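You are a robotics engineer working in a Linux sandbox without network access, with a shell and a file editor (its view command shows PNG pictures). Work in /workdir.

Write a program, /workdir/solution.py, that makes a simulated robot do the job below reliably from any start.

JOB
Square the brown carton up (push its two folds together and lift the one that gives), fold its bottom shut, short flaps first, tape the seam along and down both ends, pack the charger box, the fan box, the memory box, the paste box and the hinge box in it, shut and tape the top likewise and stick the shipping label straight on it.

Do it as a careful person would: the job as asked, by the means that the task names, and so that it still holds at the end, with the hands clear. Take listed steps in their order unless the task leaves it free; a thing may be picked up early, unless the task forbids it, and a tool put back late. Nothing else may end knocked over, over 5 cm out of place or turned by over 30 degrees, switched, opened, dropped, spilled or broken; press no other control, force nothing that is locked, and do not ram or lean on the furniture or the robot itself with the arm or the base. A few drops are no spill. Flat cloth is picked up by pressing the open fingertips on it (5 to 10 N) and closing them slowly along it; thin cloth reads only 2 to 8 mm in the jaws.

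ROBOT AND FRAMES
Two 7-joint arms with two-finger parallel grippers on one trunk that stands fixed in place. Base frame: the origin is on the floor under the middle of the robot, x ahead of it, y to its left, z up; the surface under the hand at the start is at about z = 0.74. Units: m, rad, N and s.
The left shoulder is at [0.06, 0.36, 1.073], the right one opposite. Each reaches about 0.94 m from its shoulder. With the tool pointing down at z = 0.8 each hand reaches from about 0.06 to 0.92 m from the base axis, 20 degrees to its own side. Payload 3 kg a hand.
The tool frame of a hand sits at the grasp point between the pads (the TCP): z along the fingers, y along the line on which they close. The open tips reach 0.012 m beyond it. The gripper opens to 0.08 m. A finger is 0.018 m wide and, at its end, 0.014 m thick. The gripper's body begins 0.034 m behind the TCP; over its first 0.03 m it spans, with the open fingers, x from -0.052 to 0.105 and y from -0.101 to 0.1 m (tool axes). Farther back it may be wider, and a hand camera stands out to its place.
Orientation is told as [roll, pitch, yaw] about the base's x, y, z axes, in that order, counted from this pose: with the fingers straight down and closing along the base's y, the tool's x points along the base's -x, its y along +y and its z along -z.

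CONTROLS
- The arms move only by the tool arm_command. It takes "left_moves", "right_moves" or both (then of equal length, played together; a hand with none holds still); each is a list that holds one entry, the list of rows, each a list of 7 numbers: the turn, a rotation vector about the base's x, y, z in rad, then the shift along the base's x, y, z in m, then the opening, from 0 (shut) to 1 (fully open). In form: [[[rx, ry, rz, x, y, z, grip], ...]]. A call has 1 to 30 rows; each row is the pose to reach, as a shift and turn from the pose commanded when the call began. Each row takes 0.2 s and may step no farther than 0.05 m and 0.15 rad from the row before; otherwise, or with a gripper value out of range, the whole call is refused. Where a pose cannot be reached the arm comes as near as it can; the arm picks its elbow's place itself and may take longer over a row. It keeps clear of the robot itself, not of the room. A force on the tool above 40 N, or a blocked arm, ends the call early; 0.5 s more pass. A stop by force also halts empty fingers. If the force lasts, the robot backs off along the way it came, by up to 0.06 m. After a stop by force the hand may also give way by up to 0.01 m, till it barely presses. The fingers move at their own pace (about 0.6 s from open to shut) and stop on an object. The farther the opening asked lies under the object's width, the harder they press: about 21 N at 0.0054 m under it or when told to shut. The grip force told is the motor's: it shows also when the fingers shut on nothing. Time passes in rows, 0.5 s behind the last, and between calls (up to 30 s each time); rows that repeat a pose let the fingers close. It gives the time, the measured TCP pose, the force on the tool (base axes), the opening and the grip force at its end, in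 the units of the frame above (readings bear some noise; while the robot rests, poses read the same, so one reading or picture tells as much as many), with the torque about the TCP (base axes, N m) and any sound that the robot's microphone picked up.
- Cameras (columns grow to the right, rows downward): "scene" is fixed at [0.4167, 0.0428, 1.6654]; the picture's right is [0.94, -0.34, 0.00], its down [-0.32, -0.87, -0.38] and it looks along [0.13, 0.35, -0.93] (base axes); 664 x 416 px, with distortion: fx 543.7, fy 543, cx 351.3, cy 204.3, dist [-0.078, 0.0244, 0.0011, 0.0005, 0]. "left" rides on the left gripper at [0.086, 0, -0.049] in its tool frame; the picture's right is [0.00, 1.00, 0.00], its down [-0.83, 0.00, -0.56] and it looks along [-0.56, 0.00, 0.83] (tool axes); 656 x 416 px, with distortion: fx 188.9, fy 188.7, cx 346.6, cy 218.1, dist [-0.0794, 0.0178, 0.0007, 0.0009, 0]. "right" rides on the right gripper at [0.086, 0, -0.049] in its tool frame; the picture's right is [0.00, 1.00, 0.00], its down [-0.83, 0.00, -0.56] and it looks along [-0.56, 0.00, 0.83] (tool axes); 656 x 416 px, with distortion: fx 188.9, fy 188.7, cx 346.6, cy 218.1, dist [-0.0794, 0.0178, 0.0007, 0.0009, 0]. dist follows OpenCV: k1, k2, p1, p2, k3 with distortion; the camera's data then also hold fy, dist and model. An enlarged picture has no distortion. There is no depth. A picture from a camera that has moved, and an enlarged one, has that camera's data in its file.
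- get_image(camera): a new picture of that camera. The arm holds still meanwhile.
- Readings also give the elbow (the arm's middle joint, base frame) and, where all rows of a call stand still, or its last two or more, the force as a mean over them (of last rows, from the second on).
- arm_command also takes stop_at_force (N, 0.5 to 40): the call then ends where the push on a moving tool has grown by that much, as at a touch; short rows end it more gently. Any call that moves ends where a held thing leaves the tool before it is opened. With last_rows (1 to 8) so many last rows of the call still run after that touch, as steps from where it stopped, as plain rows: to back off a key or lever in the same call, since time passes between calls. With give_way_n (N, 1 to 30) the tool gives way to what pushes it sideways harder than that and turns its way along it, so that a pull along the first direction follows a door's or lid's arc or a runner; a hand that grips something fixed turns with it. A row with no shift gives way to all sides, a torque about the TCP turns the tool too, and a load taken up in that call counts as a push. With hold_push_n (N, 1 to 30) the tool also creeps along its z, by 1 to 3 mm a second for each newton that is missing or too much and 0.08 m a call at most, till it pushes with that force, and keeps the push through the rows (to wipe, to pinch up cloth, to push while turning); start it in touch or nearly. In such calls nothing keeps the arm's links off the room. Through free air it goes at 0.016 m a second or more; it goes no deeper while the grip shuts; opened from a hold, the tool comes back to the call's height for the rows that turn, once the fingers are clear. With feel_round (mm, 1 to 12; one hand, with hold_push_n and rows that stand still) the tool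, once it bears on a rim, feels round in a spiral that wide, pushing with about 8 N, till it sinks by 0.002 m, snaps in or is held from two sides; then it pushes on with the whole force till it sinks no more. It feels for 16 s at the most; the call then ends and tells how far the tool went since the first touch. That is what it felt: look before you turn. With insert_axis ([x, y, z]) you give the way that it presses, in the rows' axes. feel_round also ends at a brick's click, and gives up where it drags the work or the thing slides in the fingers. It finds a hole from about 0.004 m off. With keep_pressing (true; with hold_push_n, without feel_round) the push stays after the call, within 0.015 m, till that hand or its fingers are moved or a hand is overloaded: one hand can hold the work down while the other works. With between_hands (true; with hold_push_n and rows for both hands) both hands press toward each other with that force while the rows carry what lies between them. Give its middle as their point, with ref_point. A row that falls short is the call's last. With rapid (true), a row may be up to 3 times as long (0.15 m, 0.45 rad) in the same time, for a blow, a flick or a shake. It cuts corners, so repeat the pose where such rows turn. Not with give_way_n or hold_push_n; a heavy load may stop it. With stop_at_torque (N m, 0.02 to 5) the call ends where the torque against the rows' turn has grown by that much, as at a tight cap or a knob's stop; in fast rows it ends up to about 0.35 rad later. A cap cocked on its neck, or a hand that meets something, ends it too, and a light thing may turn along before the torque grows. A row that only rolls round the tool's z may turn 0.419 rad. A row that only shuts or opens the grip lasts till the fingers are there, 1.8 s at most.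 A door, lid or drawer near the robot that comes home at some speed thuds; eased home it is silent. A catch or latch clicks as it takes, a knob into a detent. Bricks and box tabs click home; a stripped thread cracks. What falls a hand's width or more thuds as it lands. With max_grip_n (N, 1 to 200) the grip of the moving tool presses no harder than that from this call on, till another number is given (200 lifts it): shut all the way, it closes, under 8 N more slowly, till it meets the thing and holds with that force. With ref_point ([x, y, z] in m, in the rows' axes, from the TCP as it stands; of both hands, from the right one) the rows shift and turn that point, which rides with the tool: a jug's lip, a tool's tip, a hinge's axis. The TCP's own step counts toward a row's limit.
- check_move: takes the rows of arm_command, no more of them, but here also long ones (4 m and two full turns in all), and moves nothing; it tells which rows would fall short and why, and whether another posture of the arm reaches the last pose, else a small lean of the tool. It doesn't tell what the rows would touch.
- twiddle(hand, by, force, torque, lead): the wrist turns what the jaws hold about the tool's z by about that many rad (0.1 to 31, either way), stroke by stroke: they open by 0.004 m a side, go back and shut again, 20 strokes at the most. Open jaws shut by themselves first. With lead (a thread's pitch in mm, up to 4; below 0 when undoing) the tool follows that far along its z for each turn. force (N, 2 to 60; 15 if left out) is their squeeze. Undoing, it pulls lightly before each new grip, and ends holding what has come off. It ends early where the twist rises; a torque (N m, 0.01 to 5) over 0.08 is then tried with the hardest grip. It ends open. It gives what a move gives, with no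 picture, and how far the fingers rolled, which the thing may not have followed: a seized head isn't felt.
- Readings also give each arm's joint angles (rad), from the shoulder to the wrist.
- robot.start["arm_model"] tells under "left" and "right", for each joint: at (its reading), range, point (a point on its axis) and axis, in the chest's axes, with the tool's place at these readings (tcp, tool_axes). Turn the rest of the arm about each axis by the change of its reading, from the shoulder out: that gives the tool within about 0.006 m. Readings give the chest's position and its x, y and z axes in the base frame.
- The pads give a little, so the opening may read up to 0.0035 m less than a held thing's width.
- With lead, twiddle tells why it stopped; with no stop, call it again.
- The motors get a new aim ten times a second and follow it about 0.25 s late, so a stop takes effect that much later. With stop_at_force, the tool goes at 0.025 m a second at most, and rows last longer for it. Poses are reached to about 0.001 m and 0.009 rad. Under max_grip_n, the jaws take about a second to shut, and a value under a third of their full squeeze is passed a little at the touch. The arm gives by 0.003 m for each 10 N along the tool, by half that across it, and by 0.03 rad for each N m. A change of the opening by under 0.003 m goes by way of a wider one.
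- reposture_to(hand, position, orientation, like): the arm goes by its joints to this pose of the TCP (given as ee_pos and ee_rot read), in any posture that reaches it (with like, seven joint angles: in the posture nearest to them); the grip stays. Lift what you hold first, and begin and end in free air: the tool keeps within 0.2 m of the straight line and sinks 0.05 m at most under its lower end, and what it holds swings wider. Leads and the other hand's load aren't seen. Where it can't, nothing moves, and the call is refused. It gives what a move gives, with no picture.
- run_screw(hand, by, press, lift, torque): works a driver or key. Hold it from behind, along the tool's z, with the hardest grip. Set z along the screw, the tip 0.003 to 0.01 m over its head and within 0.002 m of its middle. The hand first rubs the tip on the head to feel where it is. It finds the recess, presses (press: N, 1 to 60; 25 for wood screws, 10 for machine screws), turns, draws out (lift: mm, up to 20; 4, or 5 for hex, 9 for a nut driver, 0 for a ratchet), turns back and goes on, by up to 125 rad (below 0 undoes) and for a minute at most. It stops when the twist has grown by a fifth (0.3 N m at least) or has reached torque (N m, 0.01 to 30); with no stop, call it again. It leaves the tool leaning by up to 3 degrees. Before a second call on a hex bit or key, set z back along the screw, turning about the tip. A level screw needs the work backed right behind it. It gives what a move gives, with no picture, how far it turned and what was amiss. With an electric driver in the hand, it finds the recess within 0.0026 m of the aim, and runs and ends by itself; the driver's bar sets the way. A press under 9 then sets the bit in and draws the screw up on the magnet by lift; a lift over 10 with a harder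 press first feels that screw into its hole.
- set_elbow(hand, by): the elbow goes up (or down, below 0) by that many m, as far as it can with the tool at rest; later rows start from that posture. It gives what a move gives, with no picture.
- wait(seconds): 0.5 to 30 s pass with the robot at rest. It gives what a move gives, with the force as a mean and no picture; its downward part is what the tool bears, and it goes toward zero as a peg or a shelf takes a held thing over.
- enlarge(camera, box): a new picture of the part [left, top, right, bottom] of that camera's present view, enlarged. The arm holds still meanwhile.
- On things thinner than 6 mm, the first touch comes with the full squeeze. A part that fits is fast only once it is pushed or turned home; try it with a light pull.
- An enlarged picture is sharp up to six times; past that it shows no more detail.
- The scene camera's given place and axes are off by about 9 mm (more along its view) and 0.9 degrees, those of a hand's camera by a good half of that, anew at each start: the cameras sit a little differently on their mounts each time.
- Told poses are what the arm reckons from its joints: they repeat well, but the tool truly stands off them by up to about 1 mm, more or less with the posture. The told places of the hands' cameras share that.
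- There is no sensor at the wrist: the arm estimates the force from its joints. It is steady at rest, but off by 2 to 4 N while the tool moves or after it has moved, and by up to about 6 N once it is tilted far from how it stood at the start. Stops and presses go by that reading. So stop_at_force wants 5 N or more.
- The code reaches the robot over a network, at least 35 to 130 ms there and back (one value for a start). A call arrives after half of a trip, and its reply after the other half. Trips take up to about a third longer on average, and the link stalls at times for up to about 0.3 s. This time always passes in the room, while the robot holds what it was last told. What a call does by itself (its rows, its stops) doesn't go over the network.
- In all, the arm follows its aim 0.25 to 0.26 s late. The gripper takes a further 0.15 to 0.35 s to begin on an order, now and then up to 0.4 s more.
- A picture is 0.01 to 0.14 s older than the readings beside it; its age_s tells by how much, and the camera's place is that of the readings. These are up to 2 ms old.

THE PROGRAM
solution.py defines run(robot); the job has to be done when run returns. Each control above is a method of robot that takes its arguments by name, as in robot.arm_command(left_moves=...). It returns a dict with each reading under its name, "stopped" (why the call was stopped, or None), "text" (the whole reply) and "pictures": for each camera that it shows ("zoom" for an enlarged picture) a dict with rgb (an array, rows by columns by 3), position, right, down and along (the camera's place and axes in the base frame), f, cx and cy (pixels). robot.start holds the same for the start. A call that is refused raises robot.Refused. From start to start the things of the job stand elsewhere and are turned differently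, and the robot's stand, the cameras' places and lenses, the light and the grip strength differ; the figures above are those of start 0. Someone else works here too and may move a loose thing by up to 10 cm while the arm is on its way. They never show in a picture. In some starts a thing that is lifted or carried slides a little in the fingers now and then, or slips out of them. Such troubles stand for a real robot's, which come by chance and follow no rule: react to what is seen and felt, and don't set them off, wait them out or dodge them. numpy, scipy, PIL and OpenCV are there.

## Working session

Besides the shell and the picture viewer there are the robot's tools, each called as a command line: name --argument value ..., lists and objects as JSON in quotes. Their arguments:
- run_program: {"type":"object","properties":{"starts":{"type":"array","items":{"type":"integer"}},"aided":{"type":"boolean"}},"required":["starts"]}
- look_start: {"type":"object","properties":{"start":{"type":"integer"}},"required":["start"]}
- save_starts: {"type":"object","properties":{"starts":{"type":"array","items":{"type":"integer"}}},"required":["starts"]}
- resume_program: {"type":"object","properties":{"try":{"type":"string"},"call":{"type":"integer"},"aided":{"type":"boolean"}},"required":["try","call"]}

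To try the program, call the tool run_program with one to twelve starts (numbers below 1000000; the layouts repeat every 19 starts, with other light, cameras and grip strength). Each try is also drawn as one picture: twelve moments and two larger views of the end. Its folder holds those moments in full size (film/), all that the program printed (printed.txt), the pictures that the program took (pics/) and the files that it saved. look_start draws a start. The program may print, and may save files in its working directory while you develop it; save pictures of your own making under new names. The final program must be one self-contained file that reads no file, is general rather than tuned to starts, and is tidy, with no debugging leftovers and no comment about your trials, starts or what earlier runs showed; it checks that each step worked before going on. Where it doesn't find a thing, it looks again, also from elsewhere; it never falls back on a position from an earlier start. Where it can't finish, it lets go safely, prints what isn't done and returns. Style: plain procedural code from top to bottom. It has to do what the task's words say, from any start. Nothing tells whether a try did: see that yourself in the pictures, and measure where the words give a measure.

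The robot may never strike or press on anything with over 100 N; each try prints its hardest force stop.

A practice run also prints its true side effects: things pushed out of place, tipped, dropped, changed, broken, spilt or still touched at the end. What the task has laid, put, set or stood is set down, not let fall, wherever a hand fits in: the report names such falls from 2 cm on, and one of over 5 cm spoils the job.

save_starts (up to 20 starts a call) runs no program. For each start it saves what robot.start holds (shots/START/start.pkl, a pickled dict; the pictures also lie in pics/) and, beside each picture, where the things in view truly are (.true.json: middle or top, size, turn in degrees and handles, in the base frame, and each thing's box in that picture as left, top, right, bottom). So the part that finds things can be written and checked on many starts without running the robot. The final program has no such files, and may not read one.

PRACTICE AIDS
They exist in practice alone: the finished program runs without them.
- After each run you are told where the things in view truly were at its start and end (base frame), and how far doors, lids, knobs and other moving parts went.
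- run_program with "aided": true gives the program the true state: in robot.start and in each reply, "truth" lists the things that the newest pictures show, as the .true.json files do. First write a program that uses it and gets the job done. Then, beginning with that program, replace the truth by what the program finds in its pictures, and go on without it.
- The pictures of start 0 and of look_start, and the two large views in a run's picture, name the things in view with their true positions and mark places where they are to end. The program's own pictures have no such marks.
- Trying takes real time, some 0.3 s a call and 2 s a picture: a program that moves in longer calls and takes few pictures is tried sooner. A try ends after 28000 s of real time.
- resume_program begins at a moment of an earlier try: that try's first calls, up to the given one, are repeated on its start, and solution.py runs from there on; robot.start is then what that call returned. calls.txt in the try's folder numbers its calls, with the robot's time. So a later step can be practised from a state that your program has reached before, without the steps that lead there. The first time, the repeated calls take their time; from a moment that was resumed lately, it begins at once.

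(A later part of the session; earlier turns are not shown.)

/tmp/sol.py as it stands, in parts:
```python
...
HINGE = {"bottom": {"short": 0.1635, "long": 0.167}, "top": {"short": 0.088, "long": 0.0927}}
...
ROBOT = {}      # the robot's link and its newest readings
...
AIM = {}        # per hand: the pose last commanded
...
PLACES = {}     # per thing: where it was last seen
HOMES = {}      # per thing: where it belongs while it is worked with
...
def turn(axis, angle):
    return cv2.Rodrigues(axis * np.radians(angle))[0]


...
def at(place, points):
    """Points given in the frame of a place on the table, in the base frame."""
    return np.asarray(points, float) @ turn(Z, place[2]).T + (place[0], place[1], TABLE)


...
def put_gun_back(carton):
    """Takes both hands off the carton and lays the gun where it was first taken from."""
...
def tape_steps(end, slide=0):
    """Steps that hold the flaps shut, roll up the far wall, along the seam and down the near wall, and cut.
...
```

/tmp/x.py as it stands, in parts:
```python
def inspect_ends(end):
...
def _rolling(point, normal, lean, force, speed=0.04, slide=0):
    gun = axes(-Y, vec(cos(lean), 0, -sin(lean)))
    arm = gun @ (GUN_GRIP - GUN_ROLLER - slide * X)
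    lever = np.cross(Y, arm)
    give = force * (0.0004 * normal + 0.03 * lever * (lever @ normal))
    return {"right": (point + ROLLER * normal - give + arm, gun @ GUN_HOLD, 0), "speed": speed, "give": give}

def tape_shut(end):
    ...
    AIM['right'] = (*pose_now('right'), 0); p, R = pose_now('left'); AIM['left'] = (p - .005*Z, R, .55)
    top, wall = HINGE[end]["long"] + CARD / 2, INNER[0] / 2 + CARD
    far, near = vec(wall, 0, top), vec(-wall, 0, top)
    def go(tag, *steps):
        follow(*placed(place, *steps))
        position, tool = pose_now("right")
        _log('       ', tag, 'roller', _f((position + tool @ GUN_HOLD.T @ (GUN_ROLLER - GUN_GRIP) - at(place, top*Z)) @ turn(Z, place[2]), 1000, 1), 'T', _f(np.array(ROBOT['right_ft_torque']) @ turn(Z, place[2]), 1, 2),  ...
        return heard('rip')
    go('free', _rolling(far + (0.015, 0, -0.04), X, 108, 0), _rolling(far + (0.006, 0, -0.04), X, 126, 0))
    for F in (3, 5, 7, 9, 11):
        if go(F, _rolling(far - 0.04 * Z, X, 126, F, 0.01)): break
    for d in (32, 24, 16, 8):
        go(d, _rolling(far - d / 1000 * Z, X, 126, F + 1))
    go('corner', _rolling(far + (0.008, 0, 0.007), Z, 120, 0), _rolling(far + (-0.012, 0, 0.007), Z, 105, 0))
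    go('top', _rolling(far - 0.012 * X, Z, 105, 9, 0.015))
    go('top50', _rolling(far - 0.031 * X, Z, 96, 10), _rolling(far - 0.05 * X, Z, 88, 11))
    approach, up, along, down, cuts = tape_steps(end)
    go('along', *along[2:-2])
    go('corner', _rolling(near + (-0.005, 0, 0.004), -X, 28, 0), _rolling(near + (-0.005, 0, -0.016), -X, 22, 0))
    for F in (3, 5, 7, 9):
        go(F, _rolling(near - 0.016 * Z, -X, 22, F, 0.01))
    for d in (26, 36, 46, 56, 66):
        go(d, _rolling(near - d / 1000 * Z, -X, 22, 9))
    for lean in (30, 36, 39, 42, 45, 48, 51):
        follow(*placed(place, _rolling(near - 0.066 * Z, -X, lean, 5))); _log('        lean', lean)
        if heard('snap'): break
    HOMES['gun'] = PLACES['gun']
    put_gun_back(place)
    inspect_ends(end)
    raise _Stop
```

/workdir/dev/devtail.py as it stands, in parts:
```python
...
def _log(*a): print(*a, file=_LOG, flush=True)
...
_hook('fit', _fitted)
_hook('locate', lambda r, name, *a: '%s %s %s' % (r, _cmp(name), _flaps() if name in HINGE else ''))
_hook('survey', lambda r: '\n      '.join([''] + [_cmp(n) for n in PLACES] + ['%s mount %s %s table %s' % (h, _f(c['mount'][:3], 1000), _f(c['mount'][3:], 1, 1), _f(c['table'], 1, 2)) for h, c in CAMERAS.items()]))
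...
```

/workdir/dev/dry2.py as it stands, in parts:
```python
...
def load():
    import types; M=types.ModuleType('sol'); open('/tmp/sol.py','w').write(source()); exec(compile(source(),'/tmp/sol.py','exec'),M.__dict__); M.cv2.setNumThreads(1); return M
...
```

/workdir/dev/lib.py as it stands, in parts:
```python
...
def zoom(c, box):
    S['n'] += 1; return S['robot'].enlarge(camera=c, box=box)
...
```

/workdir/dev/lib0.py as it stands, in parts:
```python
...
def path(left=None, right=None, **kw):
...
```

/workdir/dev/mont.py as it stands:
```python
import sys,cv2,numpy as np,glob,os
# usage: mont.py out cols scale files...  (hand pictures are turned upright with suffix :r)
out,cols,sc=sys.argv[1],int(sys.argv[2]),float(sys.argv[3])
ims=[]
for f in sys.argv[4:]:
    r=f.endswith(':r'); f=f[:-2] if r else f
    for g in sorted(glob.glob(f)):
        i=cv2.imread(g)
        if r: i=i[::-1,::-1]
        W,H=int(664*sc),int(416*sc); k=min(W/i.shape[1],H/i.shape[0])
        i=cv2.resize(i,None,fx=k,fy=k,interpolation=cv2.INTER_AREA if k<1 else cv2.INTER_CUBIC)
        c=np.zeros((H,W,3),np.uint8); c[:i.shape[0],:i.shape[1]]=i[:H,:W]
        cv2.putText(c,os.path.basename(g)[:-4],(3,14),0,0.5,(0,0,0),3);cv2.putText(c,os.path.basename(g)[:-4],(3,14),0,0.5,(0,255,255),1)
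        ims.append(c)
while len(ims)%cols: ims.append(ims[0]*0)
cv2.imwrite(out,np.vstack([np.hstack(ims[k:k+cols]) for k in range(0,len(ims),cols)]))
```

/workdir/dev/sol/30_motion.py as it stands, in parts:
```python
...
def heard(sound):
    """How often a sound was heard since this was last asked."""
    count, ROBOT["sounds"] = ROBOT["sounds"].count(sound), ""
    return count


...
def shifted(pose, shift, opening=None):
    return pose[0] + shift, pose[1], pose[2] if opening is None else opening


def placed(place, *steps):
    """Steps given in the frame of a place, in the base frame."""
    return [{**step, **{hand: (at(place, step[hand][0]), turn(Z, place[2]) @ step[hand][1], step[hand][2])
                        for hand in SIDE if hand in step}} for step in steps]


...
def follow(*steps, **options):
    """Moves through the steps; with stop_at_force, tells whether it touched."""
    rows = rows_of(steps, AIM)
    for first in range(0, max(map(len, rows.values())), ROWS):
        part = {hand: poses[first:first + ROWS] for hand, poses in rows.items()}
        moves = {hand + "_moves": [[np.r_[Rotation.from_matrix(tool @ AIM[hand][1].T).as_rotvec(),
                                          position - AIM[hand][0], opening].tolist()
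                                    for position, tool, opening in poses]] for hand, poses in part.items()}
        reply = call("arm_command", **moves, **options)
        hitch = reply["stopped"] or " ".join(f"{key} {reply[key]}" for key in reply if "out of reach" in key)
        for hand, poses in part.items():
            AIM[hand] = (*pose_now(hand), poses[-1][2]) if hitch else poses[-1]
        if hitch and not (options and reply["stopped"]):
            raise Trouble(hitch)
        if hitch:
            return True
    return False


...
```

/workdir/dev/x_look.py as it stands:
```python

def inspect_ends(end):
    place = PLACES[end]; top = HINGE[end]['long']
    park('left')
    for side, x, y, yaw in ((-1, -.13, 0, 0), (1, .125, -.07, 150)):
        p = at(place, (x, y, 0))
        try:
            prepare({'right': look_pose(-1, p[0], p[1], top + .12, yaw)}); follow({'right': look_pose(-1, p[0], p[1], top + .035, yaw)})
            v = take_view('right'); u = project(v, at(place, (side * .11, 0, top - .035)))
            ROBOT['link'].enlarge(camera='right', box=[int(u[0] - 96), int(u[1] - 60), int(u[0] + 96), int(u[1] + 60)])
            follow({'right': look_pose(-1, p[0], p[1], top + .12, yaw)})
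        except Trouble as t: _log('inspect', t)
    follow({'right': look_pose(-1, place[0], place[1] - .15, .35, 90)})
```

```bash
cd /workdir; cat runs/041_start9/log.txt | sed 's/ T(.*g2.//; s/mv go:1 |r e([^)]*) F([^)]*)//' | cut -c1-150 | paste - - | cut -c1-200; python3 dev/mont.py v/a.png 2 1 runs/041_start9/pics/*zoom.png
```

```text
JOB 3 tape_shut ('bottom',) at call 76	#77 t242 wait tape_shut:1 |l e(-49,-105,-133) F(1,2,16) o42.6 |r e(130,134,-21) F(-1,-0,-4) o22.0
#78 t243  o22.0 [right hand out of reach, approached as far as the arm can: row 4 (row 4: the arm is stretched; short by 0.01 m and 0.052 rad)]	TROUBLE follow<follow<go<tape_shut right hand out of rea
#82 t246 mv let_go:7 |l e(1,-2,5) F(-1,1,8) o79.0	#83 t248 mv let_go:8 |l e(-1,2,-5) F(-0,-1,0) o80.0
#84 t252 mv let_go:6 |r e(-2,-2,54) F(2,-0,-5) o22.0 [right hand out of reach, approached as far as the arm can: row 20 (row 20: the arm is stretched;	RETURNED job 3Traceback (most recent call last):
  File "/workdir/dev/mont.py", line 16, in <module>
    cv2.imwrite(out,np.vstack([np.hstack(ims[k:k+cols]) for k in range(0,len(ims),cols)]))
                    ~~~~~~~~~^^^^^^^^^^^^^^^^^^^^^^^^^^^^^^^^^^^^^^^^^^^^^^^^^^^^^^^^^^^^
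    return _nx.concatenate(arrs, 0, dtype=dtype, casting=casting)
           ~~~~~~~~~~~~~~~^^^^^^^^^^^^^^^^^^^^^^^^^^^^^^^^^^^^^^^
ValueError: need at least one array to concatenate
```

View /workdir/v/a.png

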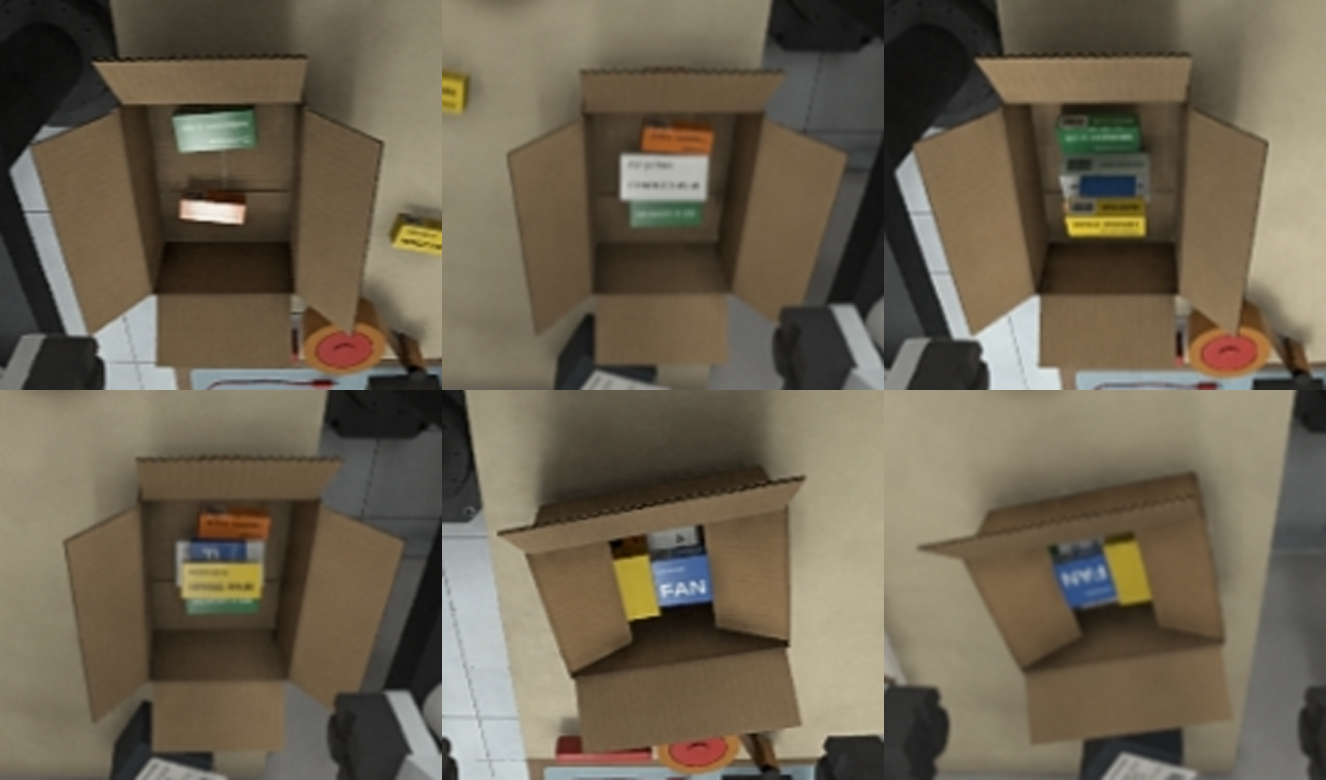

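```bash
cd /workdir && sed -i "s/X, 108, 0/X, 90, 0/; s/X, 126,/X, 90,/g; s/Z, 120, 0/Z, 90, 0/; s/Z, 105,/Z, 88,/g; s/Z, 96,/Z, 88,/; s/-X, 28, 0/-X, 32, 0/; s/-X, 22,/-X, 28,/g; s/(30, 36, 39/(33, 36, 39/" dev/x_tape.py; cat dev/x_look.py dev/x_tape.py > /tmp/x.py; python3 dev/build.py resume=037_start9:3 extra=/tmp/x.py snap=0
cat > dev/xl.sh <<'E'
#!/bin/bash
d=$(ls -d /workdir/runs/*/ | tail -1); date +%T; echo $d; rm -f /workdir/v/a.png
grep -vE "prepare|inspect_ends|put_gun_back.*o[0-9.]*$" $d/log.txt | sed 's/ T(.*g2.//; s/^#[0-9]* t[0-9]* mv go:1 |r e([^)]*) F([^)]*)//' | cut -c1-150 | awk '/^        /{print; next} {printf "%s ", $0}' | tr -s ' ' | cut -c1-200; python3 /workdir/dev/mont.py /workdir/v/a.png 2 1 $d/pics/*zoom.png
E
chmod +x dev/xl.sh
```

```text
resume /workdir/runs/037_start9 call 76 t 209.0 ['75 209.0 s arm_command', '76 209.1 s get_image', '77 210.9 s reposture_to']
1613 lines
```

resume_program --try "037_start9" --call 91

```text
start 9: the program ran to its end; ended at 326 s after 52 calls; force stops 0; side effects: none; picture: runs/042_start9/film.png
truly, at the start (base frame, m): charger box middle [0.69, 0.435, 0.755], turned -115.0 degrees; brown carton inside top [0.484, 0.294, 0.818], turned -102.0 degrees; fan box middle [0.716, 0.255, 0.751], turned -127.0 degrees; memory box middle [0.684, 0.166, 0.749], turned 9.0 degrees; paste box middle [0.692, 0.085, 0.752], turned -24.0 degrees; hinge box middle [0.741, 0.016, 0.752], turned 1.0 degrees; shipping label middle [0.541, 0.493, 0.815], turned -96.0 degrees; label feeder middle [0.566, 0.491, 0.777], turned -96.0 degrees; brown carton back wall middle [0.492, 0.139, 0.751], turned to 178.0 degrees (shut 90.0, open 0.0); brown carton left bottom flap middle [0.452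, 0.337, 0.748], turned to 0.0 degrees (shut 90.0, open 0.0); brown carton back top flap middle [0.574, 0.121, 0.751], turned to 0.0 degrees (shut 90.0, open 0.0); brown carton back bottom flap middle [0.41, 0.156, 0.751], turned to 0.0 degrees (shut 90.0, open 0.0); brown carton left wall middle [0.53, 0.32, 0.748], turned to 2.0 degrees (shut 90.0, open 0.0); brown carton front bottom flap middle [0.441, 0.303, 0.742], turned to 0.0 degrees (shut 90.0, open 0.0); red tape gun middle [0.552, -0.111, 0.769], turned 10.0 degrees; brown carton left top flap middle [0.609, 0.303, 0.748], turned to 0.0 degrees (shut 90.0, open 0.0)
truly, at the end (base frame, m): brown carton middle [0.435, 0.241, 0.861], turned -155.0 degrees; charger box middle [0.69, 0.435, 0.755], turned -115.0 degrees; brown carton inside top [0.467, 0.171, 0.901], turned -155.0 degrees; fan box middle [0.716, 0.255, 0.751], turned -127.0 degrees; memory box middle [0.684, 0.166, 0.749], turned 9.0 degrees; paste box middle [0.692, 0.085, 0.752], turned -24.0 degrees; hinge box middle [0.741, 0.016, 0.752], turned 1.0 degrees; shipping label middle [0.541, 0.493, 0.815], turned -96.0 degrees; brown carton back bottom flap middle [0.483, 0.136, 0.907], turned to 90.4 degrees (shut 90.0, open 0.0); brown carton right bottom flap middle [0.4, 0.14, 0.902], turned to 91.7 degrees (shut 90.0, open 0.0); brown carton back wall middle [0.499, 0.101, 0.861], turned to 90.3 degrees (shut 90.0, open 0.0); brown carton front bottom flap middle [0.451, 0.206, 0.907], turned to 90.4 degrees (shut 90.0, open 0.0); brown carton left bottom flap middle [0.534, 0.203, 0.903], turned to 90.9 degrees (shut 90.0, open 0.0); brown carton right wall middle [0.366, 0.123, 0.861], turned to 89.7 degrees (shut 90.0, open 0.0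); brown carton left wall middle [0.568, 0.219, 0.861], turned to 89.7 degrees (shut 90.0, open 0.0); brown carton back top flap middle [0.499, 0.102, 0.778], turned to 1.1 degrees (shut 90.0, open 0.0)
truly, parts that move: brown carton back wall turns from 90 (shut) to 0 (open) degrees: 178 at the start, 90.3 to 178 on the way, 90.3 at the end; brown carton left bottom flap turns from 90 (shut) to 0 (open) degrees: 0 at the start, 0 to 91.6 on the way, 90.9 at the end; brown carton back top flap turns from 90 (shut) to 0 (open) degrees: 0 at the start, 0 to 1.5 on the way, 1.1 at the end; brown carton back bottom flap turns from 90 (shut) to 0 (open) degrees: 0 at the start, 0 to 90.4 on the way, 90.4 at the end; brown carton left wall turns from 90 (shut) to 0 (open) degrees: 2 at the start, 2 to 89.7 on the way, 89.7 at the end; brown carton front bottom flap turns from 90 (shut) to 0 (open) degrees: 0 at the start, 0 to 90.4 on the way, 90.4 at the end; brown carton left top flap turns from 90 (shut) to 0 (open) degrees: 0 at the start, 0 to 0.3 on the way, 0.3 at the end; brown carton right bottom flap turns from 90 (shut) to 0 (open) degrees: 91.7 at the start, 91.7 to 91.7 on the way, 91.7 at the end
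```

```bash
cd /workdir && dev/xl.sh
```

```text
21:45:07
/workdir/runs/042_start9/
JOB 3 tape_shut ('bottom',) at call 76 #77 t242 wait tape_shut:1 |l e(-49,-105,-133) F(1,2,16) o42.6 |r e(130,134,-21) F(-1,-0,-4) o22.0 o22.0 free roller (131.2,-0.3,-39.7) T (-0.02,-0.12,0.05) F (-0
 o22.0 3 roller (123.6,-0.3,-39.3) T (-0.08,-0.56,0.18) F (2.3,-0.8,-5.7)
 o22.0 5 roller (122.8,-0.5,-39.9) T (0.07,-0.83,0.05) F (3.2,0.2,-5.6)
 o22.2 [heard: rip] 7 roller (120.0,-0.4,-39.6) T (0.06,-0.90,0.13) F (3.8,0.7,-5.1)
 o22.4 32 roller (118.6,-0.7,-30.7) T (-0.05,-0.85,0.08) F (4.2,0.2,-6.1)
 o22.4 24 roller (118.8,-0.8,-22.8) T (0.00,-0.81,-0.03) F (4.2,-0.5,-5.6)
 o22.4 [heard: rip] 16 roller (118.5,-0.2,-15.1) T (-0.08,-0.91,-0.04) F (4.5,-0.5,-4.9)
 o22.4 8 roller (118.1,-0.6,-6.8) T (0.07,-0.85,-0.04) F (3.9,-0.4,-4.9)
 o22.0 corner roller (101.1,-1.3,18.9) T (-0.12,-0.09,0.05) F (0.4,-1.1,-4.6)
 o22.0 [heard: rip] top roller (101.8,-0.6,12.7) T (-0.16,0.03,0.08) F (-0.0,-0.8,6.5)
 o22.0 [heard: rip] top50 roller (65.7,-0.6,12.6) T (-0.06,-0.10,0.03) F (1.6,-0.2,9.5)
#89 t262 mv go:1 |l e(-1,2,-0) F(1,0,-0) o43.6 |r e(0,-0,3) F(1,1,5) o22.2 [heard: rip, rip, rip] #90 t269 mv go:1 |l e(-1,2,0) F(1,0,1) o59.6 |r e(-0,-1,1) F(-1,1,2) o22.4 [heard: rip, rip] #91 t270 
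 o22.0 corner roller (-129.8,-0.0,-16.0) T (-0.15,-0.08,-0.10) F (-1.9,1.4,-3.5)
 o22.2 3 roller (-125.4,-0.1,-16.4) T (-0.05,0.22,-0.11) F (-5.7,-0.3,-4.2)
 o22.4 [heard: rip] 5 roller (-123.9,-0.6,-15.2) T (-0.17,0.42,-0.20) F (-6.2,-0.4,-3.8)
 o22.6 7 roller (-122.7,-0.3,-14.0) T (-0.19,0.38,-0.25) F (-6.0,-0.3,-3.8)
 o22.8 9 roller (-121.2,0.3,-13.1) T (-0.21,0.37,-0.29) F (-6.3,0.0,-3.4)
 o23.0 26 roller (-120.5,-0.2,-22.3) T (-0.21,0.44,-0.16) F (-5.2,-0.1,-3.4)
 o23.2 36 roller (-120.4,-0.5,-32.9) T (-0.21,0.34,-0.04) F (-4.5,-0.3,-3.5)
 o23.2 46 roller (-120.4,0.3,-43.6) T (-0.05,0.43,0.10) F (-4.5,-0.9,-4.1)
 o23.2 56 roller (-120.6,-0.1,-52.5) T (-0.02,0.53,0.05) F (-3.7,1.1,-4.8)
 o23.2 66 roller (-120.3,-0.7,-63.2) T (-0.00,0.46,0.11) F (-4.1,0.7,-3.7)
#102 t283 mv tape_shut:27 |r e(0,-0,1) F(0,-0,-4) o23.2 lean 33
#103 t284 mv tape_shut:27 |r e(0,-0,1) F(-0,-0,-5) o23.2 lean 36
#104 t285 mv tape_shut:27 |r e(1,-0,1) F(-1,0,-4) o23.2 lean 39
#105 t286 mv tape_shut:27 |r e(0,-1,1) F(-1,0,-5) o23.2 lean 42
#106 t287 mv tape_shut:27 |r e(0,-1,1) F(-3,-1,-4) o23.2 lean 45
#107 t288 mv tape_shut:27 |r e(-2,-1,1) F(-8,-3,-0) o23.2 lean 48
#108 t289 mv tape_shut:27 |r e(-4,-1,2) F(-11,-5,2) o23.2 lean 51
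#109 t293 mv put_gun_back:4 |l e(-1,2,1) F(-0,-0,0) o59.6 |r e(0,-0,1) F(-1,-1,-5) o23.0 [heard: snap] STOPPED AS ASKED 
```

View /workdir/v/a.png

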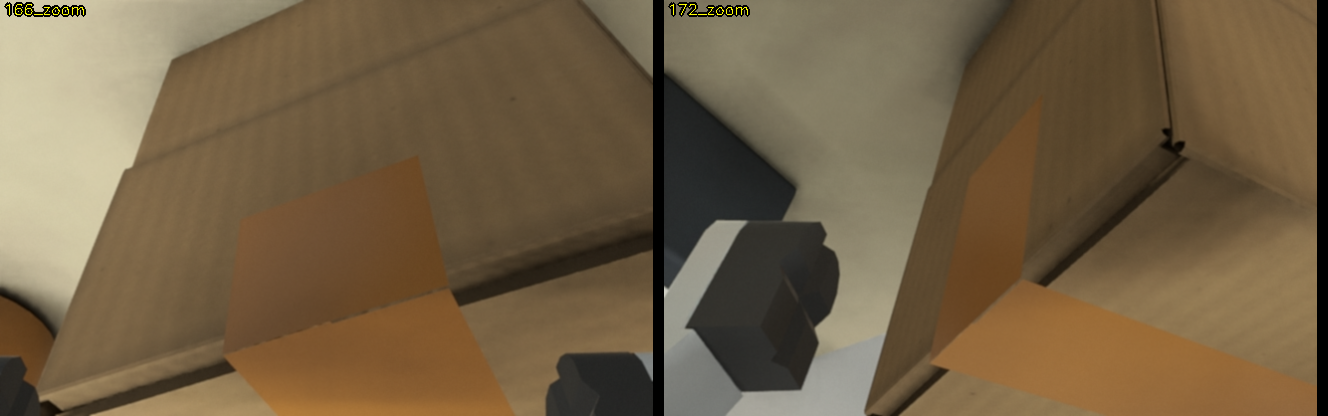

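```bash
cd /workdir && cat > dev/tab.py <<'E'
"""tab.py RUNGLOB [x y yaw top]: rectify end walls in the zoom pictures; 2 px per mm, lines each 10 mm"""
import sys,glob,json,pickle,numpy as np,cv2
sys.path.insert(0,'/workdir/dev'); import rv
ims=[]; M=rv.load()
for d in sorted(glob.glob('/workdir/runs/'+sys.argv[1])):
    R=rv.Run(d.split('/')[-1],M)
    for v in R.D['views']:
        if 'zoom' not in v['file'] or 'inspect' not in v['where']: continue
        end='top' if 'top' in v['places'] else 'bottom'; P=v['places'][end]; top=M.HINGE[end]['long']+.00175; c=v['pic']
        side=np.sign((np.array(c['position'])-M.at(P,(0,0,0)))@M.turn(M.Z,P[2])[:,0])
        y,z=np.meshgrid(np.arange(-.05,.085,.0005),np.arange(.012,-.1,-.0005)); G=M.at(P,np.dstack([0*y+side*.1135,side*-y,top+z]))-c['position']
        w=G@c['along']; im=cv2.remap(cv2.imread(v['file']),(c['cx']+c['f']*(G@c['right'])/w).astype('f'),(c['cy']+c['f']*(G@c['down'])/w).astype('f'),1)
        im=cv2.convertScaleAbs(im,alpha=1.5); im[24::20,::6]=255; cv2.putText(im,'%s %s %s'%(d.split('start')[1],end,'far' if side>0 else 'near'),(2,218),0,.5,(0,255,255)); ims.append(im)
ims+=[0*ims[0]]*(-len(ims)%4 if len(ims)>4 else 0)
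cv2.imwrite('/workdir/v/a.png',np.vstack([np.hstack(ims[k:k+4]) for k in range(0,len(ims),4)]))
E
python3 dev/tab.py '042*'; sed -i 's#python3 /workdir/dev/mont.py.*#python3 /workdir/dev/tab.py $(basename $d)#' dev/xl.sh
```

```text
(no output)
```

View /workdir/v/a.png

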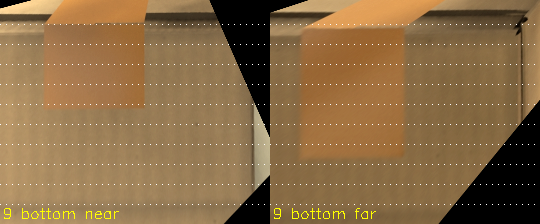

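```bash
cd /workdir; python3 - <<'E'
s=open('/workdir/dev/x_tape.py').read()
i=s.index("    go('free'")
s=s[:i]+'''    follow({'right': AIM['right']}, {'right': AIM['right']}, max_grip_n=16)
    go('free', _rolling(far + (0.006, 0, -0.034), X, 90, 0))
    _log('grip', ROBOT['right_grasp_force'])
    def dab(point, normal, lean):
        for F in (7, 10, 13, 17, 22):
            if go(F, _rolling(point, normal, lean, 2, 0.03), _rolling(point, normal, lean, F, 0.2), _rolling(point, normal, lean, F), _rolling(point, normal, lean, 2, 0.2)): break
    dab(far - 0.034 * Z, X, 90); dab(far - 0.014 * Z, X, 90)
    go('corner', _rolling(far + (0.008, 0, 0.007), Z, 90, 0), _rolling(far + (-0.012, 0, 0.007), Z, 88, 0))
    go('top', _rolling(far - 0.012 * X, Z, 88, 9, 0.015))
    go('top50', _rolling(far - 0.05 * X, Z, 88, 11))
    approach, up, along, down, cuts = tape_steps(end)
    go('along', *along[2:-2])
    go('corner', _rolling(near + (-0.005, 0, 0.004), -X, 32, 0), _rolling(near + (-0.005, 0, -0.014), -X, 28, 0))
    dab(near - 0.012 * Z, -X, 28); dab(near - 0.032 * Z, -X, 28)
    for d in (5, 10, 15, 20, 25, 30, 40):
        follow(*placed(place, _rolling(near + (-d / 1000, 0, -0.032), -X, 32, 0))); _log('        away', d)
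        if heard('snap'): break
    HOMES['gun'] = PLACES['gun']
    put_gun_back(place)
    inspect_ends(end)
    raise _Stop
'''
open('/workdir/dev/x_tape.py','w').write(s)
E
cat dev/x_look.py dev/x_tape.py > /tmp/x.py; python3 dev/build.py resume=037_start9:3 extra=/tmp/x.py snap=0
```

```text
resume /workdir/runs/037_start9 call 76 t 209.0 ['75 209.0 s arm_command', '76 209.1 s get_image', '77 210.9 s reposture_to']
1612 lines
```

resume_program --try "037_start9" --call 91

```text
start 9: the program ran to its end; ended at 295 s after 30 calls; force stops 0; side effects: px gun is still touched; picture: runs/043_start9/film.png
truly, at the start (base frame, m): charger box middle [0.69, 0.435, 0.755], turned -115.0 degrees; brown carton inside top [0.484, 0.294, 0.818], turned -102.0 degrees; fan box middle [0.716, 0.255, 0.751], turned -127.0 degrees; memory box middle [0.684, 0.166, 0.749], turned 9.0 degrees; paste box middle [0.692, 0.085, 0.752], turned -24.0 degrees; hinge box middle [0.741, 0.016, 0.752], turned 1.0 degrees; shipping label middle [0.541, 0.493, 0.815], turned -96.0 degrees; label feeder middle [0.566, 0.491, 0.777], turned -96.0 degrees; brown carton back wall middle [0.492, 0.139, 0.751], turned to 178.0 degrees (shut 90.0, open 0.0); brown carton left bottom flap middle [0.452, 0.337, 0.748], turned to 0.0 degrees (shut 90.0, open 0.0); brown carton back top flap middle [0.574, 0.121, 0.751], turned to 0.0 degrees (shut 90.0, open 0.0); brown carton back bottom flap middle [0.41, 0.156, 0.751], turned to 0.0 degrees (shut 90.0, open 0.0); brown carton left wall middle [0.53, 0.32, 0.748], turned to 2.0 degrees (shut 90.0, open 0.0); brown carton front bottom flap middle [0.441, 0.303, 0.742], turned to 0.0 degrees (shut 90.0, open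 0.0); red tape gun middle [0.552, -0.111, 0.769], turned 10.0 degrees; brown carton left top flap middle [0.609, 0.303, 0.748], turned to 0.0 degrees (shut 90.0, open 0.0)
truly, at the end (base frame, m): brown carton middle [0.435, 0.239, 0.861], turned -155.0 degrees; charger box middle [0.69, 0.435, 0.755], turned -115.0 degrees; brown carton inside top [0.467, 0.17, 0.901], turned -155.0 degrees; memory box middle [0.684, 0.166, 0.749], turned 9.0 degrees; paste box middle [0.692, 0.085, 0.752], turned -24.0 degrees; hinge box middle [0.741, 0.016, 0.752], turned 1.0 degrees; shipping label middle [0.541, 0.493, 0.815], turned -96.0 degrees; red tape gun middle [0.246, 0.066, 0.809], turned 25.0 degrees; brown carton left bottom flap middle [0.534, 0.201, 0.903], turned to 90.8 degrees (shut 90.0, open 0.0); brown carton front bottom flap middle [0.451, 0.205, 0.907], turned to 90.4 degrees (shut 90.0, open 0.0); brown carton back bottom flap middle [0.483, 0.135, 0.907], turned to 90.4 degrees (shut 90.0, open 0.0); brown carton right top flap middle [0.366, 0.122, 0.782], turned to -0.5 degrees (shut 90.0, open 0.0); brown carton left wall middle [0.568, 0.217, 0.861], turned to 89.7 degrees (shut 90.0, open 0.0); brown carton right wall middle [0.366, 0.122, 0.861], turned to 89.7 degrees (shut 90.0, open 0.0); brown carton right bottom flap middle [0.4, 0.138, 0.902], turned to 91.7 degrees (shut 90.0, open 0.0); brown carton back wall middle [0.5, 0.1, 0.861], turned to 90.3 degrees (shut 90.0, open 0.0)
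truly, parts that move: brown carton back wall turns from 90 (shut) to 0 (open) degrees: 178 at the start, 90.3 to 178 on the way, 90.3 at the end; brown carton left bottom flap turns from 90 (shut) to 0 (open) degrees: 0 at the start, 0 to 91.5 on the way, 90.8 at the end; brown carton back top flap turns from 90 (shut) to 0 (open) degrees: 0 at the start, 0 to 2 on the way, 1.8 at the end; brown carton back bottom flap turns from 90 (shut) to 0 (open) degrees: 0 at the start, 0 to 90.4 on the way, 90.4 at the end; brown carton left wall turns from 90 (shut) to 0 (open) degrees: 2 at the start, 2 to 89.7 on the way, 89.7 at the end; brown carton front bottom flap turns from 90 (shut) to 0 (open) degrees: 0 at the start, 0 to 90.4 on the way, 90.4 at the end; brown carton left top flap turns from 90 (shut) to 0 (open) degrees: 0 at the start, 0 to 0.3 on the way, 0.3 at the end; brown carton right bottom flap turns from 90 (shut) to 0 (open) degrees: 91.7 at the start, 91.7 to 91.7 on the way, 91.7 at the end
The right hand could not get clear: right hand out of reach, approached as far as the arm can row 8 (row 8: the arm would meet the robot's body; short by 0.004 m and 0.0 rad)
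Stopped: right hand out of reach, approached as far as the arm can row 1 (row 1: joint 4, 6 at its end (1 is at the shoulder); short by 0.007 m and 0.0 rad). Not done: taping the bottom, turning the carton over, packing the memory box, packing the paste box, packing the charger box, packing the fan box, packing the hinge box, folding the top, taping the top, sticking the label on.
```

```bash
cd /workdir && dev/xl.sh
```

```text
21:54:58
/workdir/runs/043_start9/
JOB 3 tape_shut ('bottom',) at call 76 #77 t242 wait tape_shut:1 |l e(-49,-105,-133) F(1,2,16) o42.6 |r e(130,134,-21) F(-1,-0,-4) o22.0 #78 t243 mv tape_shut:11 |r e(0,0,0) F(-0,0,-4) o22.0 o22.0 fre
grip 20.8 o22.0 [heard: rip] 7 roller (123.3,-0.6,-33.9) T (0.06,-0.54,0.07) F (1.0,-0.8,-5.3)
 o22.0 [heard: rip] 7 roller (122.7,0.4,-13.3) T (-0.14,-0.58,-0.02) F (0.8,-0.5,-4.2)
 o22.0 corner roller (101.0,-1.0,18.7) T (0.00,-0.13,0.24) F (1.0,-1.0,-4.6)
 o22.0 [heard: rip] top roller (102.3,-0.2,12.6) T (-0.21,-0.09,0.02) F (0.6,0.1,5.4)
 o22.0 [heard: rip] top50 roller (65.4,-0.2,12.5) T (0.12,-0.14,0.26) F (2.1,-0.5,7.1)
#85 t260 mv go:1 |l e(-1,2,0) F(0,1,-0) o43.6 |r e(0,-0,3) F(2,0,3) o22.2 [heard: rip, rip, rip] #86 t266 mv go:1 |l e(-1,2,-0) F(-0,0,0) o59.6 |r e(1,-1,1) F(-1,1,2) o22.4 [heard: rip, rip] #87 t268 
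 o22.0 corner roller (-131.6,-0.8,-14.5) T (-0.30,0.05,0.10) F (-0.1,0.6,-2.7)
 o22.4 7 roller (-124.1,-0.8,-11.0) T (-0.20,0.00,0.02) F (-0.3,0.4,-4.2)
 o22.6 [heard: rip] 10 roller (-123.6,-1.0,-11.0) T (-0.22,-0.02,0.01) F (-0.7,1.3,-3.5)
 o22.6 7 roller (-123.8,-1.1,-30.6) T (0.06,-0.16,0.07) F (-1.1,-0.7,-5.5)
 o22.8 [heard: rip] 10 roller (-124.3,-1.0,-30.4) T (0.01,-0.09,-0.04) F (0.0,0.0,-4.6)
#93 t278 mv tape_shut:26 |r e(-0,-1,0) F(-2,-1,-5) o22.8 away 5
#94 t278 mv tape_shut:26 |r e(0,-0,1) F(-2,0,-5) o22.8 away 10
#95 t279 mv tape_shut:26 |r e(0,-0,0) F(-1,-1,-5) o22.8 away 15
#96 t280 mv tape_shut:26 |r e(-0,-1,0) F(-0,-1,-5) o22.8 away 20
#97 t281 mv tape_shut:26 |r e(0,-0,0) F(-0,0,-6) o22.8 away 25
#98 t282 mv tape_shut:26 |r e(1,-0,0) F(-2,1,-5) o22.8 away 30
#99 t282 mv tape_shut:26 |r e(10,4,0) F(-1,1,-5) o22.8 [right hand out of reach, approached as far as the arm can: row 1 (row 1: joint 4, 6 at its end TROUBLE follow<follow<tape_shut right hand out ofTraceback (most recent call last):
  File "/workdir/dev/tab.py", line 14, in <module>
    ims+=[0*ims[0]]*(-len(ims)%4 if len(ims)>4 else 0)
            ~~~^^^
IndexError: list index out of range
```

View /workdir/v/a.png

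```text
The path /workdir/v/a.png does not exist. Please provide a valid path.
```

```bash
cd /workdir && python3 - <<'E'
s=open('/workdir/dev/x_tape.py').read()
s=s.replace("    follow({'right': AIM['right']}, {'right': AIM['right']}, max_grip_n=16)\n","")
s=s.replace("        follow(*placed(place, *steps))\n","        follow(*placed(place, *[dict(s, right=shifted(s['right'], 0, .224)) if 'right' in s else s for s in steps]))\n")
i=s.index("    for d in (5, 10"); j=s.index("    HOMES[")
s=s[:i]+'''    for x, z, lean in ((2, 32, 38), (2, 32, 44), (3, 32, 49), (6, 32, 54), (10, 32, 60), (20, 32, 60), (30, 32, 60), (40, 32, 60), (50, 32, 65), (60, 32, 70), (70, 32, 70)):
        follow(*placed(place, _rolling(near + (-x / 1000, 0, -z / 1000), -X, lean, 0))); _log('        away', x, lean)
        if heard('snap'): break
'''+s[j:]
open('/workdir/dev/x_tape.py','w').write(s)
E
cat dev/x_look.py dev/x_tape.py > /tmp/x.py; python3 dev/build.py resume=037_start9:3 extra=/tmp/x.py snap=0
```

```text
resume /workdir/runs/037_start9 call 76 t 209.0 ['75 209.0 s arm_command', '76 209.1 s get_image', '77 210.9 s reposture_to']
1611 lines
```

resume_program --try "037_start9" --call 91

```text
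start 9: the program ran to its end; ended at 344 s after 60 calls; force stops 0; side effects: px carton right is still touched; picture: runs/044_start9/film.png
truly, at the start (base frame, m): charger box middle [0.69, 0.435, 0.755], turned -115.0 degrees; brown carton inside top [0.484, 0.294, 0.818], turned -102.0 degrees; fan box middle [0.716, 0.255, 0.751], turned -127.0 degrees; memory box middle [0.684, 0.166, 0.749], turned 9.0 degrees; paste box middle [0.692, 0.085, 0.752], turned -24.0 degrees; hinge box middle [0.741, 0.016, 0.752], turned 1.0 degrees; shipping label middle [0.541, 0.493, 0.815], turned -96.0 degrees; label feeder middle [0.566, 0.491, 0.777], turned -96.0 degrees; brown carton back wall middle [0.492, 0.139, 0.751], turned to 178.0 degrees (shut 90.0, open 0.0); brown carton left bottom flap middle [0.452, 0.337, 0.748], turned to 0.0 degrees (shut 90.0, open 0.0); brown carton back top flap middle [0.574, 0.121, 0.751], turned to 0.0 degrees (shut 90.0, open 0.0); brown carton back bottom flap middle [0.41, 0.156, 0.751], turned to 0.0 degrees (shut 90.0, open 0.0); brown carton left wall middle [0.53, 0.32, 0.748], turned to 2.0 degrees (shut 90.0, open 0.0); brown carton front bottom flap middle [0.441, 0.303, 0.742], turned to 0.0 degrees (shut 90.0, open 0.0); red tape gun middle [0.552, -0.111, 0.769], turned 10.0 degrees; brown carton left top flap middle [0.609, 0.303, 0.748], turned to 0.0 degrees (shut 90.0, open 0.0)
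truly, at the end (base frame, m): brown carton middle [0.248, 0.267, 0.812], turned -180.0 degrees; charger box middle [0.69, 0.435, 0.755], turned -115.0 degrees; brown carton inside top [0.221, 0.19, 0.841], turned -180.0 degrees; fan box middle [0.716, 0.255, 0.751], turned -127.0 degrees; memory box middle [0.684, 0.166, 0.749], turned 9.0 degrees; paste box middle [0.692, 0.085, 0.752], turned -24.0 degrees; hinge box middle [0.741, 0.016, 0.752], turned 1.0 degrees; shipping label middle [0.541, 0.493, 0.815], turned -96.0 degrees; brown carton left wall middle [0.329, 0.19, 0.89], turned to 89.9 degrees (shut 90.0, open 0.0); brown carton left top flap middle [0.383, 0.19, 0.832], turned to 1.5 degrees (shut 90.0, open 0.0); brown carton left bottom flap middle [0.271, 0.19, 0.895], turned to 87.1 degrees (shut 90.0, open 0.0); brown carton back wall middle [0.248, 0.113, 0.812], turned to 90.1 degrees (shut 90.0, open 0.0); red tape gun middle [0.578, -0.107, 0.769], turned 10.0 degrees; brown carton back bottom flap middle [0.2, 0.143, 0.862], turned to 52.4 degrees (shut 90.0, open 0.0); brown carton back top flap middle [0.306, 0.113, 0.752], turned to 0.5 degrees (shut 90.0, open 0.0); brown carton front bottom flap middle [0.2, 0.236, 0.862], turned to 52.3 degrees (shut 90.0, open 0.0)
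truly, parts that move: brown carton back wall turns from 90 (shut) to 0 (open) degrees: 178 at the start, 90.1 to 178 on the way, 90.1 at the end; brown carton left bottom flap turns from 90 (shut) to 0 (open) degrees: 0 at the start, 0 to 90.1 on the way, 87.1 at the end; brown carton back top flap turns from 90 (shut) to 0 (open) degrees: 0 at the start, 0 to 0.5 on the way, 0.5 at the end; brown carton back bottom flap turns from 90 (shut) to 0 (open) degrees: 0 at the start, 0 to 90.3 on the way, 52.4 at the end; brown carton left wall turns from 90 (shut) to 0 (open) degrees: 2 at the start, 2 to 89.9 on the way, 89.9 at the end; brown carton front bottom flap turns from 90 (shut) to 0 (open) degrees: 0 at the start, 0 to 90.3 on the way, 52.3 at the end; brown carton left top flap turns from 90 (shut) to 0 (open) degrees: 0 at the start, 0 to 1.5 on the way, 1.5 at the end; brown carton right bottom flap turns from 90 (shut) to 0 (open) degrees: 91.7 at the start, 91 to 91.7 on the way, 91 at the end
```

```bash
cd /workdir && dev/xl.sh
```

```text
22:00:32
/workdir/runs/044_start9/
JOB 3 tape_shut ('bottom',) at call 76 #77 t242 wait tape_shut:1 |l e(-49,-105,-133) F(1,2,16) o42.6 |r e(130,134,-21) F(-1,-0,-4) o22.0 o22.0 free roller (130.6,-0.7,-34.5) T (-0.05,-0.13,0.04) F (0.
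grip 10.9 o22.0 7 roller (122.7,-0.1,-33.6) T (-0.00,-0.33,-0.03) F (0.5,-1.6,-5.0)
 o22.0 10 roller (122.7,-0.3,-33.9) T (-0.07,-0.38,-0.05) F (0.1,0.4,-5.1)
 o22.0 13 roller (122.2,0.3,-33.7) T (-0.08,-0.53,-0.29) F (-1.2,-0.1,-4.8)
 o22.0 17 roller (122.5,-0.3,-33.8) T (-0.05,-0.42,-0.02) F (1.2,-0.7,-4.7)
 o22.0 22 roller (122.4,-0.2,-33.9) T (-0.06,-0.41,0.07) F (0.7,-0.4,-4.4)
 o22.0 7 roller (123.3,0.2,-14.5) T (-0.04,-0.48,0.07) F (2.2,-1.7,-5.2)
 o22.0 10 roller (123.1,-0.4,-13.8) T (-0.05,-0.42,0.06) F (0.7,-1.2,-4.7)
 o22.0 13 roller (122.8,-0.0,-14.3) T (-0.05,-0.46,0.05) F (1.1,-0.3,-5.9)
 o22.0 17 roller (122.8,-0.4,-13.4) T (-0.13,-0.45,-0.02) F (0.5,0.5,-4.6)
 o22.0 22 roller (123.2,-0.0,-13.5) T (-0.18,-0.42,0.03) F (1.4,-0.8,-4.9)
 o23.6 corner roller (103.8,-0.6,18.1) T (-0.13,-0.88,0.08) F (3.4,0.2,-3.7)
 o23.6 top roller (104.4,-0.4,7.6) T (0.01,-0.56,0.20) F (2.5,0.3,-4.9)
 o27.4 top50 roller (69.8,-0.6,6.9) T (0.15,-1.08,0.03) F (5.8,0.5,-4.8)
#92 t270 mv go:1 |l e(-1,2,0) F(2,1,-0) o43.6 |r e(0,-1,1) F(1,0,-4) o22.0 #93 t277 mv go:1 |l e(-1,2,0) F(-0,0,2) o59.6 |r e(0,-0,1) F(-1,-2,-5) o22.6 #94 t278 mv go:1 |l e(-1,2,-0) F(0,-0,1) o59.6 |
 o22.8 corner roller (-131.4,-0.8,-14.2) T (0.00,-0.16,-0.08) F (-0.2,-0.2,-4.8)
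 o22.8 7 roller (-123.9,-0.9,-10.7) T (0.08,0.02,-0.01) F (-1.4,1.5,-4.4)
 o22.8 10 roller (-123.9,-0.8,-11.4) T (0.20,0.06,0.03) F (-0.5,0.3,-4.6)
 o22.8 13 roller (-124.3,-0.5,-11.4) T (-0.09,0.03,0.26) F (-0.3,0.8,-4.0)
 o23.0 17 roller (-124.2,-0.6,-11.3) T (0.03,0.05,0.23) F (0.7,1.0,-4.4)
 o23.2 22 roller (-123.8,-0.7,-10.8) T (-0.13,0.02,0.08) F (-0.1,1.4,-2.9)
 o22.4 7 roller (-123.0,-1.2,-30.2) T (-0.02,-0.13,0.00) F (0.9,0.1,-2.2)
 o22.4 10 roller (-124.1,-0.7,-30.5) T (0.06,-0.20,0.04) F (0.3,-0.9,-4.6)
 o22.4 13 roller (-123.5,-0.9,-30.2) T (0.09,-0.18,0.01) F (1.1,0.2,-4.3)
 o22.4 17 roller (-123.1,-1.0,-29.7) T (-0.09,-0.18,0.02) F (1.1,-1.3,-2.8)
 o22.4 22 roller (-122.7,-0.8,-29.2) T (0.07,-0.17,0.02) F (0.9,-0.7,-2.8)
#106 t297 mv tape_shut:25 |r e(-0,-1,0) F(-1,0,-4) o22.0 away 2 38
#107 t298 mv tape_shut:25 |r e(-0,-1,-0) F(-2,0,-4) o22.0 away 2 44
#108 t300 mv tape_shut:25 |r e(-1,-0,0) F(-1,0,-5) o22.0 away 3 49
#109 t300 mv tape_shut:25 |r e(0,-0,0) F(1,-0,-5) o22.0 away 6 54
#110 t302 mv tape_shut:25 |r e(0,-1,1) F(2,-1,-2) o22.0 away 10 60
#111 t302 mv tape_shut:25 |r e(-0,-0,0) F(0,-1,-4) o22.0 away 20 60
#112 t304 mv tape_shut:25 |r e(-0,-0,0) F(1,-1,-4) o22.0 away 30 60
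#113 t304 mv tape_shut:25 |r e(-0,-1,1) F(1,-1,-3) o22.0 away 40 60
#114 t305 mv tape_shut:25 |r e(0,-1,0) F(1,-1,-4) o22.0 away 50 65
#115 t306 mv tape_shut:25 |r e(-0,-0,0) F(-0,-2,-4) o22.0 away 60 70
#116 t307 mv tape_shut:25 |r e(0,-1,-0) F(0,-2,-4) o22.0 away 70 70
STOPPED AS ASKED 
```

View /workdir/v/a.png

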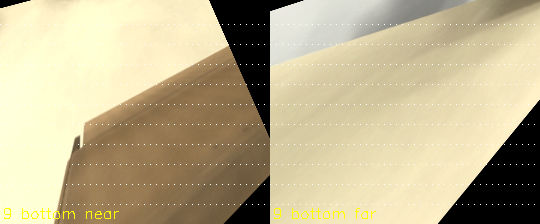

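```bash
cd /workdir && sed -i 's/0, .224)/0, .195)/' dev/x_tape.py; cat dev/x_look.py dev/x_tape.py > /tmp/x.py; python3 dev/build.py resume=037_start9:3 extra=/tmp/x.py snap=0
```

```text
resume /workdir/runs/037_start9 call 76 t 209.0 ['75 209.0 s arm_command', '76 209.1 s get_image', '77 210.9 s reposture_to']
1611 lines
```

resume_program --try "037_start9" --call 91

```text
start 9: the program ran to its end; ended at 322 s after 45 calls; force stops 0; side effects: none; picture: runs/045_start9/film.png
truly, at the start (base frame, m): charger box middle [0.69, 0.435, 0.755], turned -115.0 degrees; brown carton inside top [0.484, 0.294, 0.818], turned -102.0 degrees; fan box middle [0.716, 0.255, 0.751], turned -127.0 degrees; memory box middle [0.684, 0.166, 0.749], turned 9.0 degrees; paste box middle [0.692, 0.085, 0.752], turned -24.0 degrees; hinge box middle [0.741, 0.016, 0.752], turned 1.0 degrees; shipping label middle [0.541, 0.493, 0.815], turned -96.0 degrees; label feeder middle [0.566, 0.491, 0.777], turned -96.0 degrees; brown carton back wall middle [0.492, 0.139, 0.751], turned to 178.0 degrees (shut 90.0, open 0.0); brown carton left bottom flap middle [0.452, 0.337, 0.748], turned to 0.0 degrees (shut 90.0, open 0.0); brown carton back top flap middle [0.574, 0.121, 0.751], turned to 0.0 degrees (shut 90.0, open 0.0); brown carton back bottom flap middle [0.41, 0.156, 0.751], turned to 0.0 degrees (shut 90.0, open 0.0); brown carton left wall middle [0.53, 0.32, 0.748], turned to 2.0 degrees (shut 90.0, open 0.0); brown carton front bottom flap middle [0.441, 0.303, 0.742], turned to 0.0 degrees (shut 90.0, open 0.0); red tape gun middle [0.552, -0.111, 0.769], turned 10.0 degrees; brown carton left top flap middle [0.609, 0.303, 0.748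], turned to 0.0 degrees (shut 90.0, open 0.0)
truly, at the end (base frame, m): brown carton middle [0.434, 0.24, 0.861], turned -155.0 degrees; charger box middle [0.69, 0.435, 0.755], turned -115.0 degrees; brown carton inside top [0.467, 0.171, 0.901], turned -155.0 degrees; fan box middle [0.716, 0.255, 0.751], turned -127.0 degrees; memory box middle [0.684, 0.166, 0.749], turned 9.0 degrees; paste box middle [0.692, 0.085, 0.752], turned -24.0 degrees; hinge box middle [0.741, 0.016, 0.752], turned 1.0 degrees; shipping label middle [0.541, 0.493, 0.815], turned -96.0 degrees; brown carton back bottom flap middle [0.482, 0.136, 0.907], turned to 90.4 degrees (shut 90.0, open 0.0); brown carton right bottom flap middle [0.4, 0.139, 0.902], turned to 91.7 degrees (shut 90.0, open 0.0); brown carton back wall middle [0.499, 0.101, 0.861], turned to 90.3 degrees (shut 90.0, open 0.0); brown carton front bottom flap middle [0.45, 0.206, 0.907], turned to 90.4 degrees (shut 90.0, open 0.0); brown carton left bottom flap middle [0.533, 0.202, 0.903], turned to 91.0 degrees (shut 90.0, open 0.0); brown carton right wall middle [0.365, 0.123, 0.861], turned to 89.7 degrees (shut 90.0, open 0.0); brown carton left wall middle [0.568, 0.218, 0.861], turned to 89.7 degrees (shut 90.0, open 0.0); brown carton back top flap middle [0.498, 0.102, 0.778], turned to 1.1 degrees (shut 90.0, open 0.0)
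truly, parts that move: brown carton back wall turns from 90 (shut) to 0 (open) degrees: 178 at the start, 90.3 to 178 on the way, 90.3 at the end; brown carton left bottom flap turns from 90 (shut) to 0 (open) degrees: 0 at the start, 0 to 91.6 on the way, 91 at the end; brown carton back top flap turns from 90 (shut) to 0 (open) degrees: 0 at the start, 0 to 1.4 on the way, 1.1 at the end; brown carton back bottom flap turns from 90 (shut) to 0 (open) degrees: 0 at the start, 0 to 90.4 on the way, 90.4 at the end; brown carton left wall turns from 90 (shut) to 0 (open) degrees: 2 at the start, 2 to 89.7 on the way, 89.7 at the end; brown carton front bottom flap turns from 90 (shut) to 0 (open) degrees: 0 at the start, 0 to 90.4 on the way, 90.4 at the end; brown carton left top flap turns from 90 (shut) to 0 (open) degrees: 0 at the start, 0 to 0.3 on the way, 0.3 at the end; brown carton right bottom flap turns from 90 (shut) to 0 (open) degrees: 91.7 at the start, 91.7 to 91.7 on the way, 91.7 at the end
```

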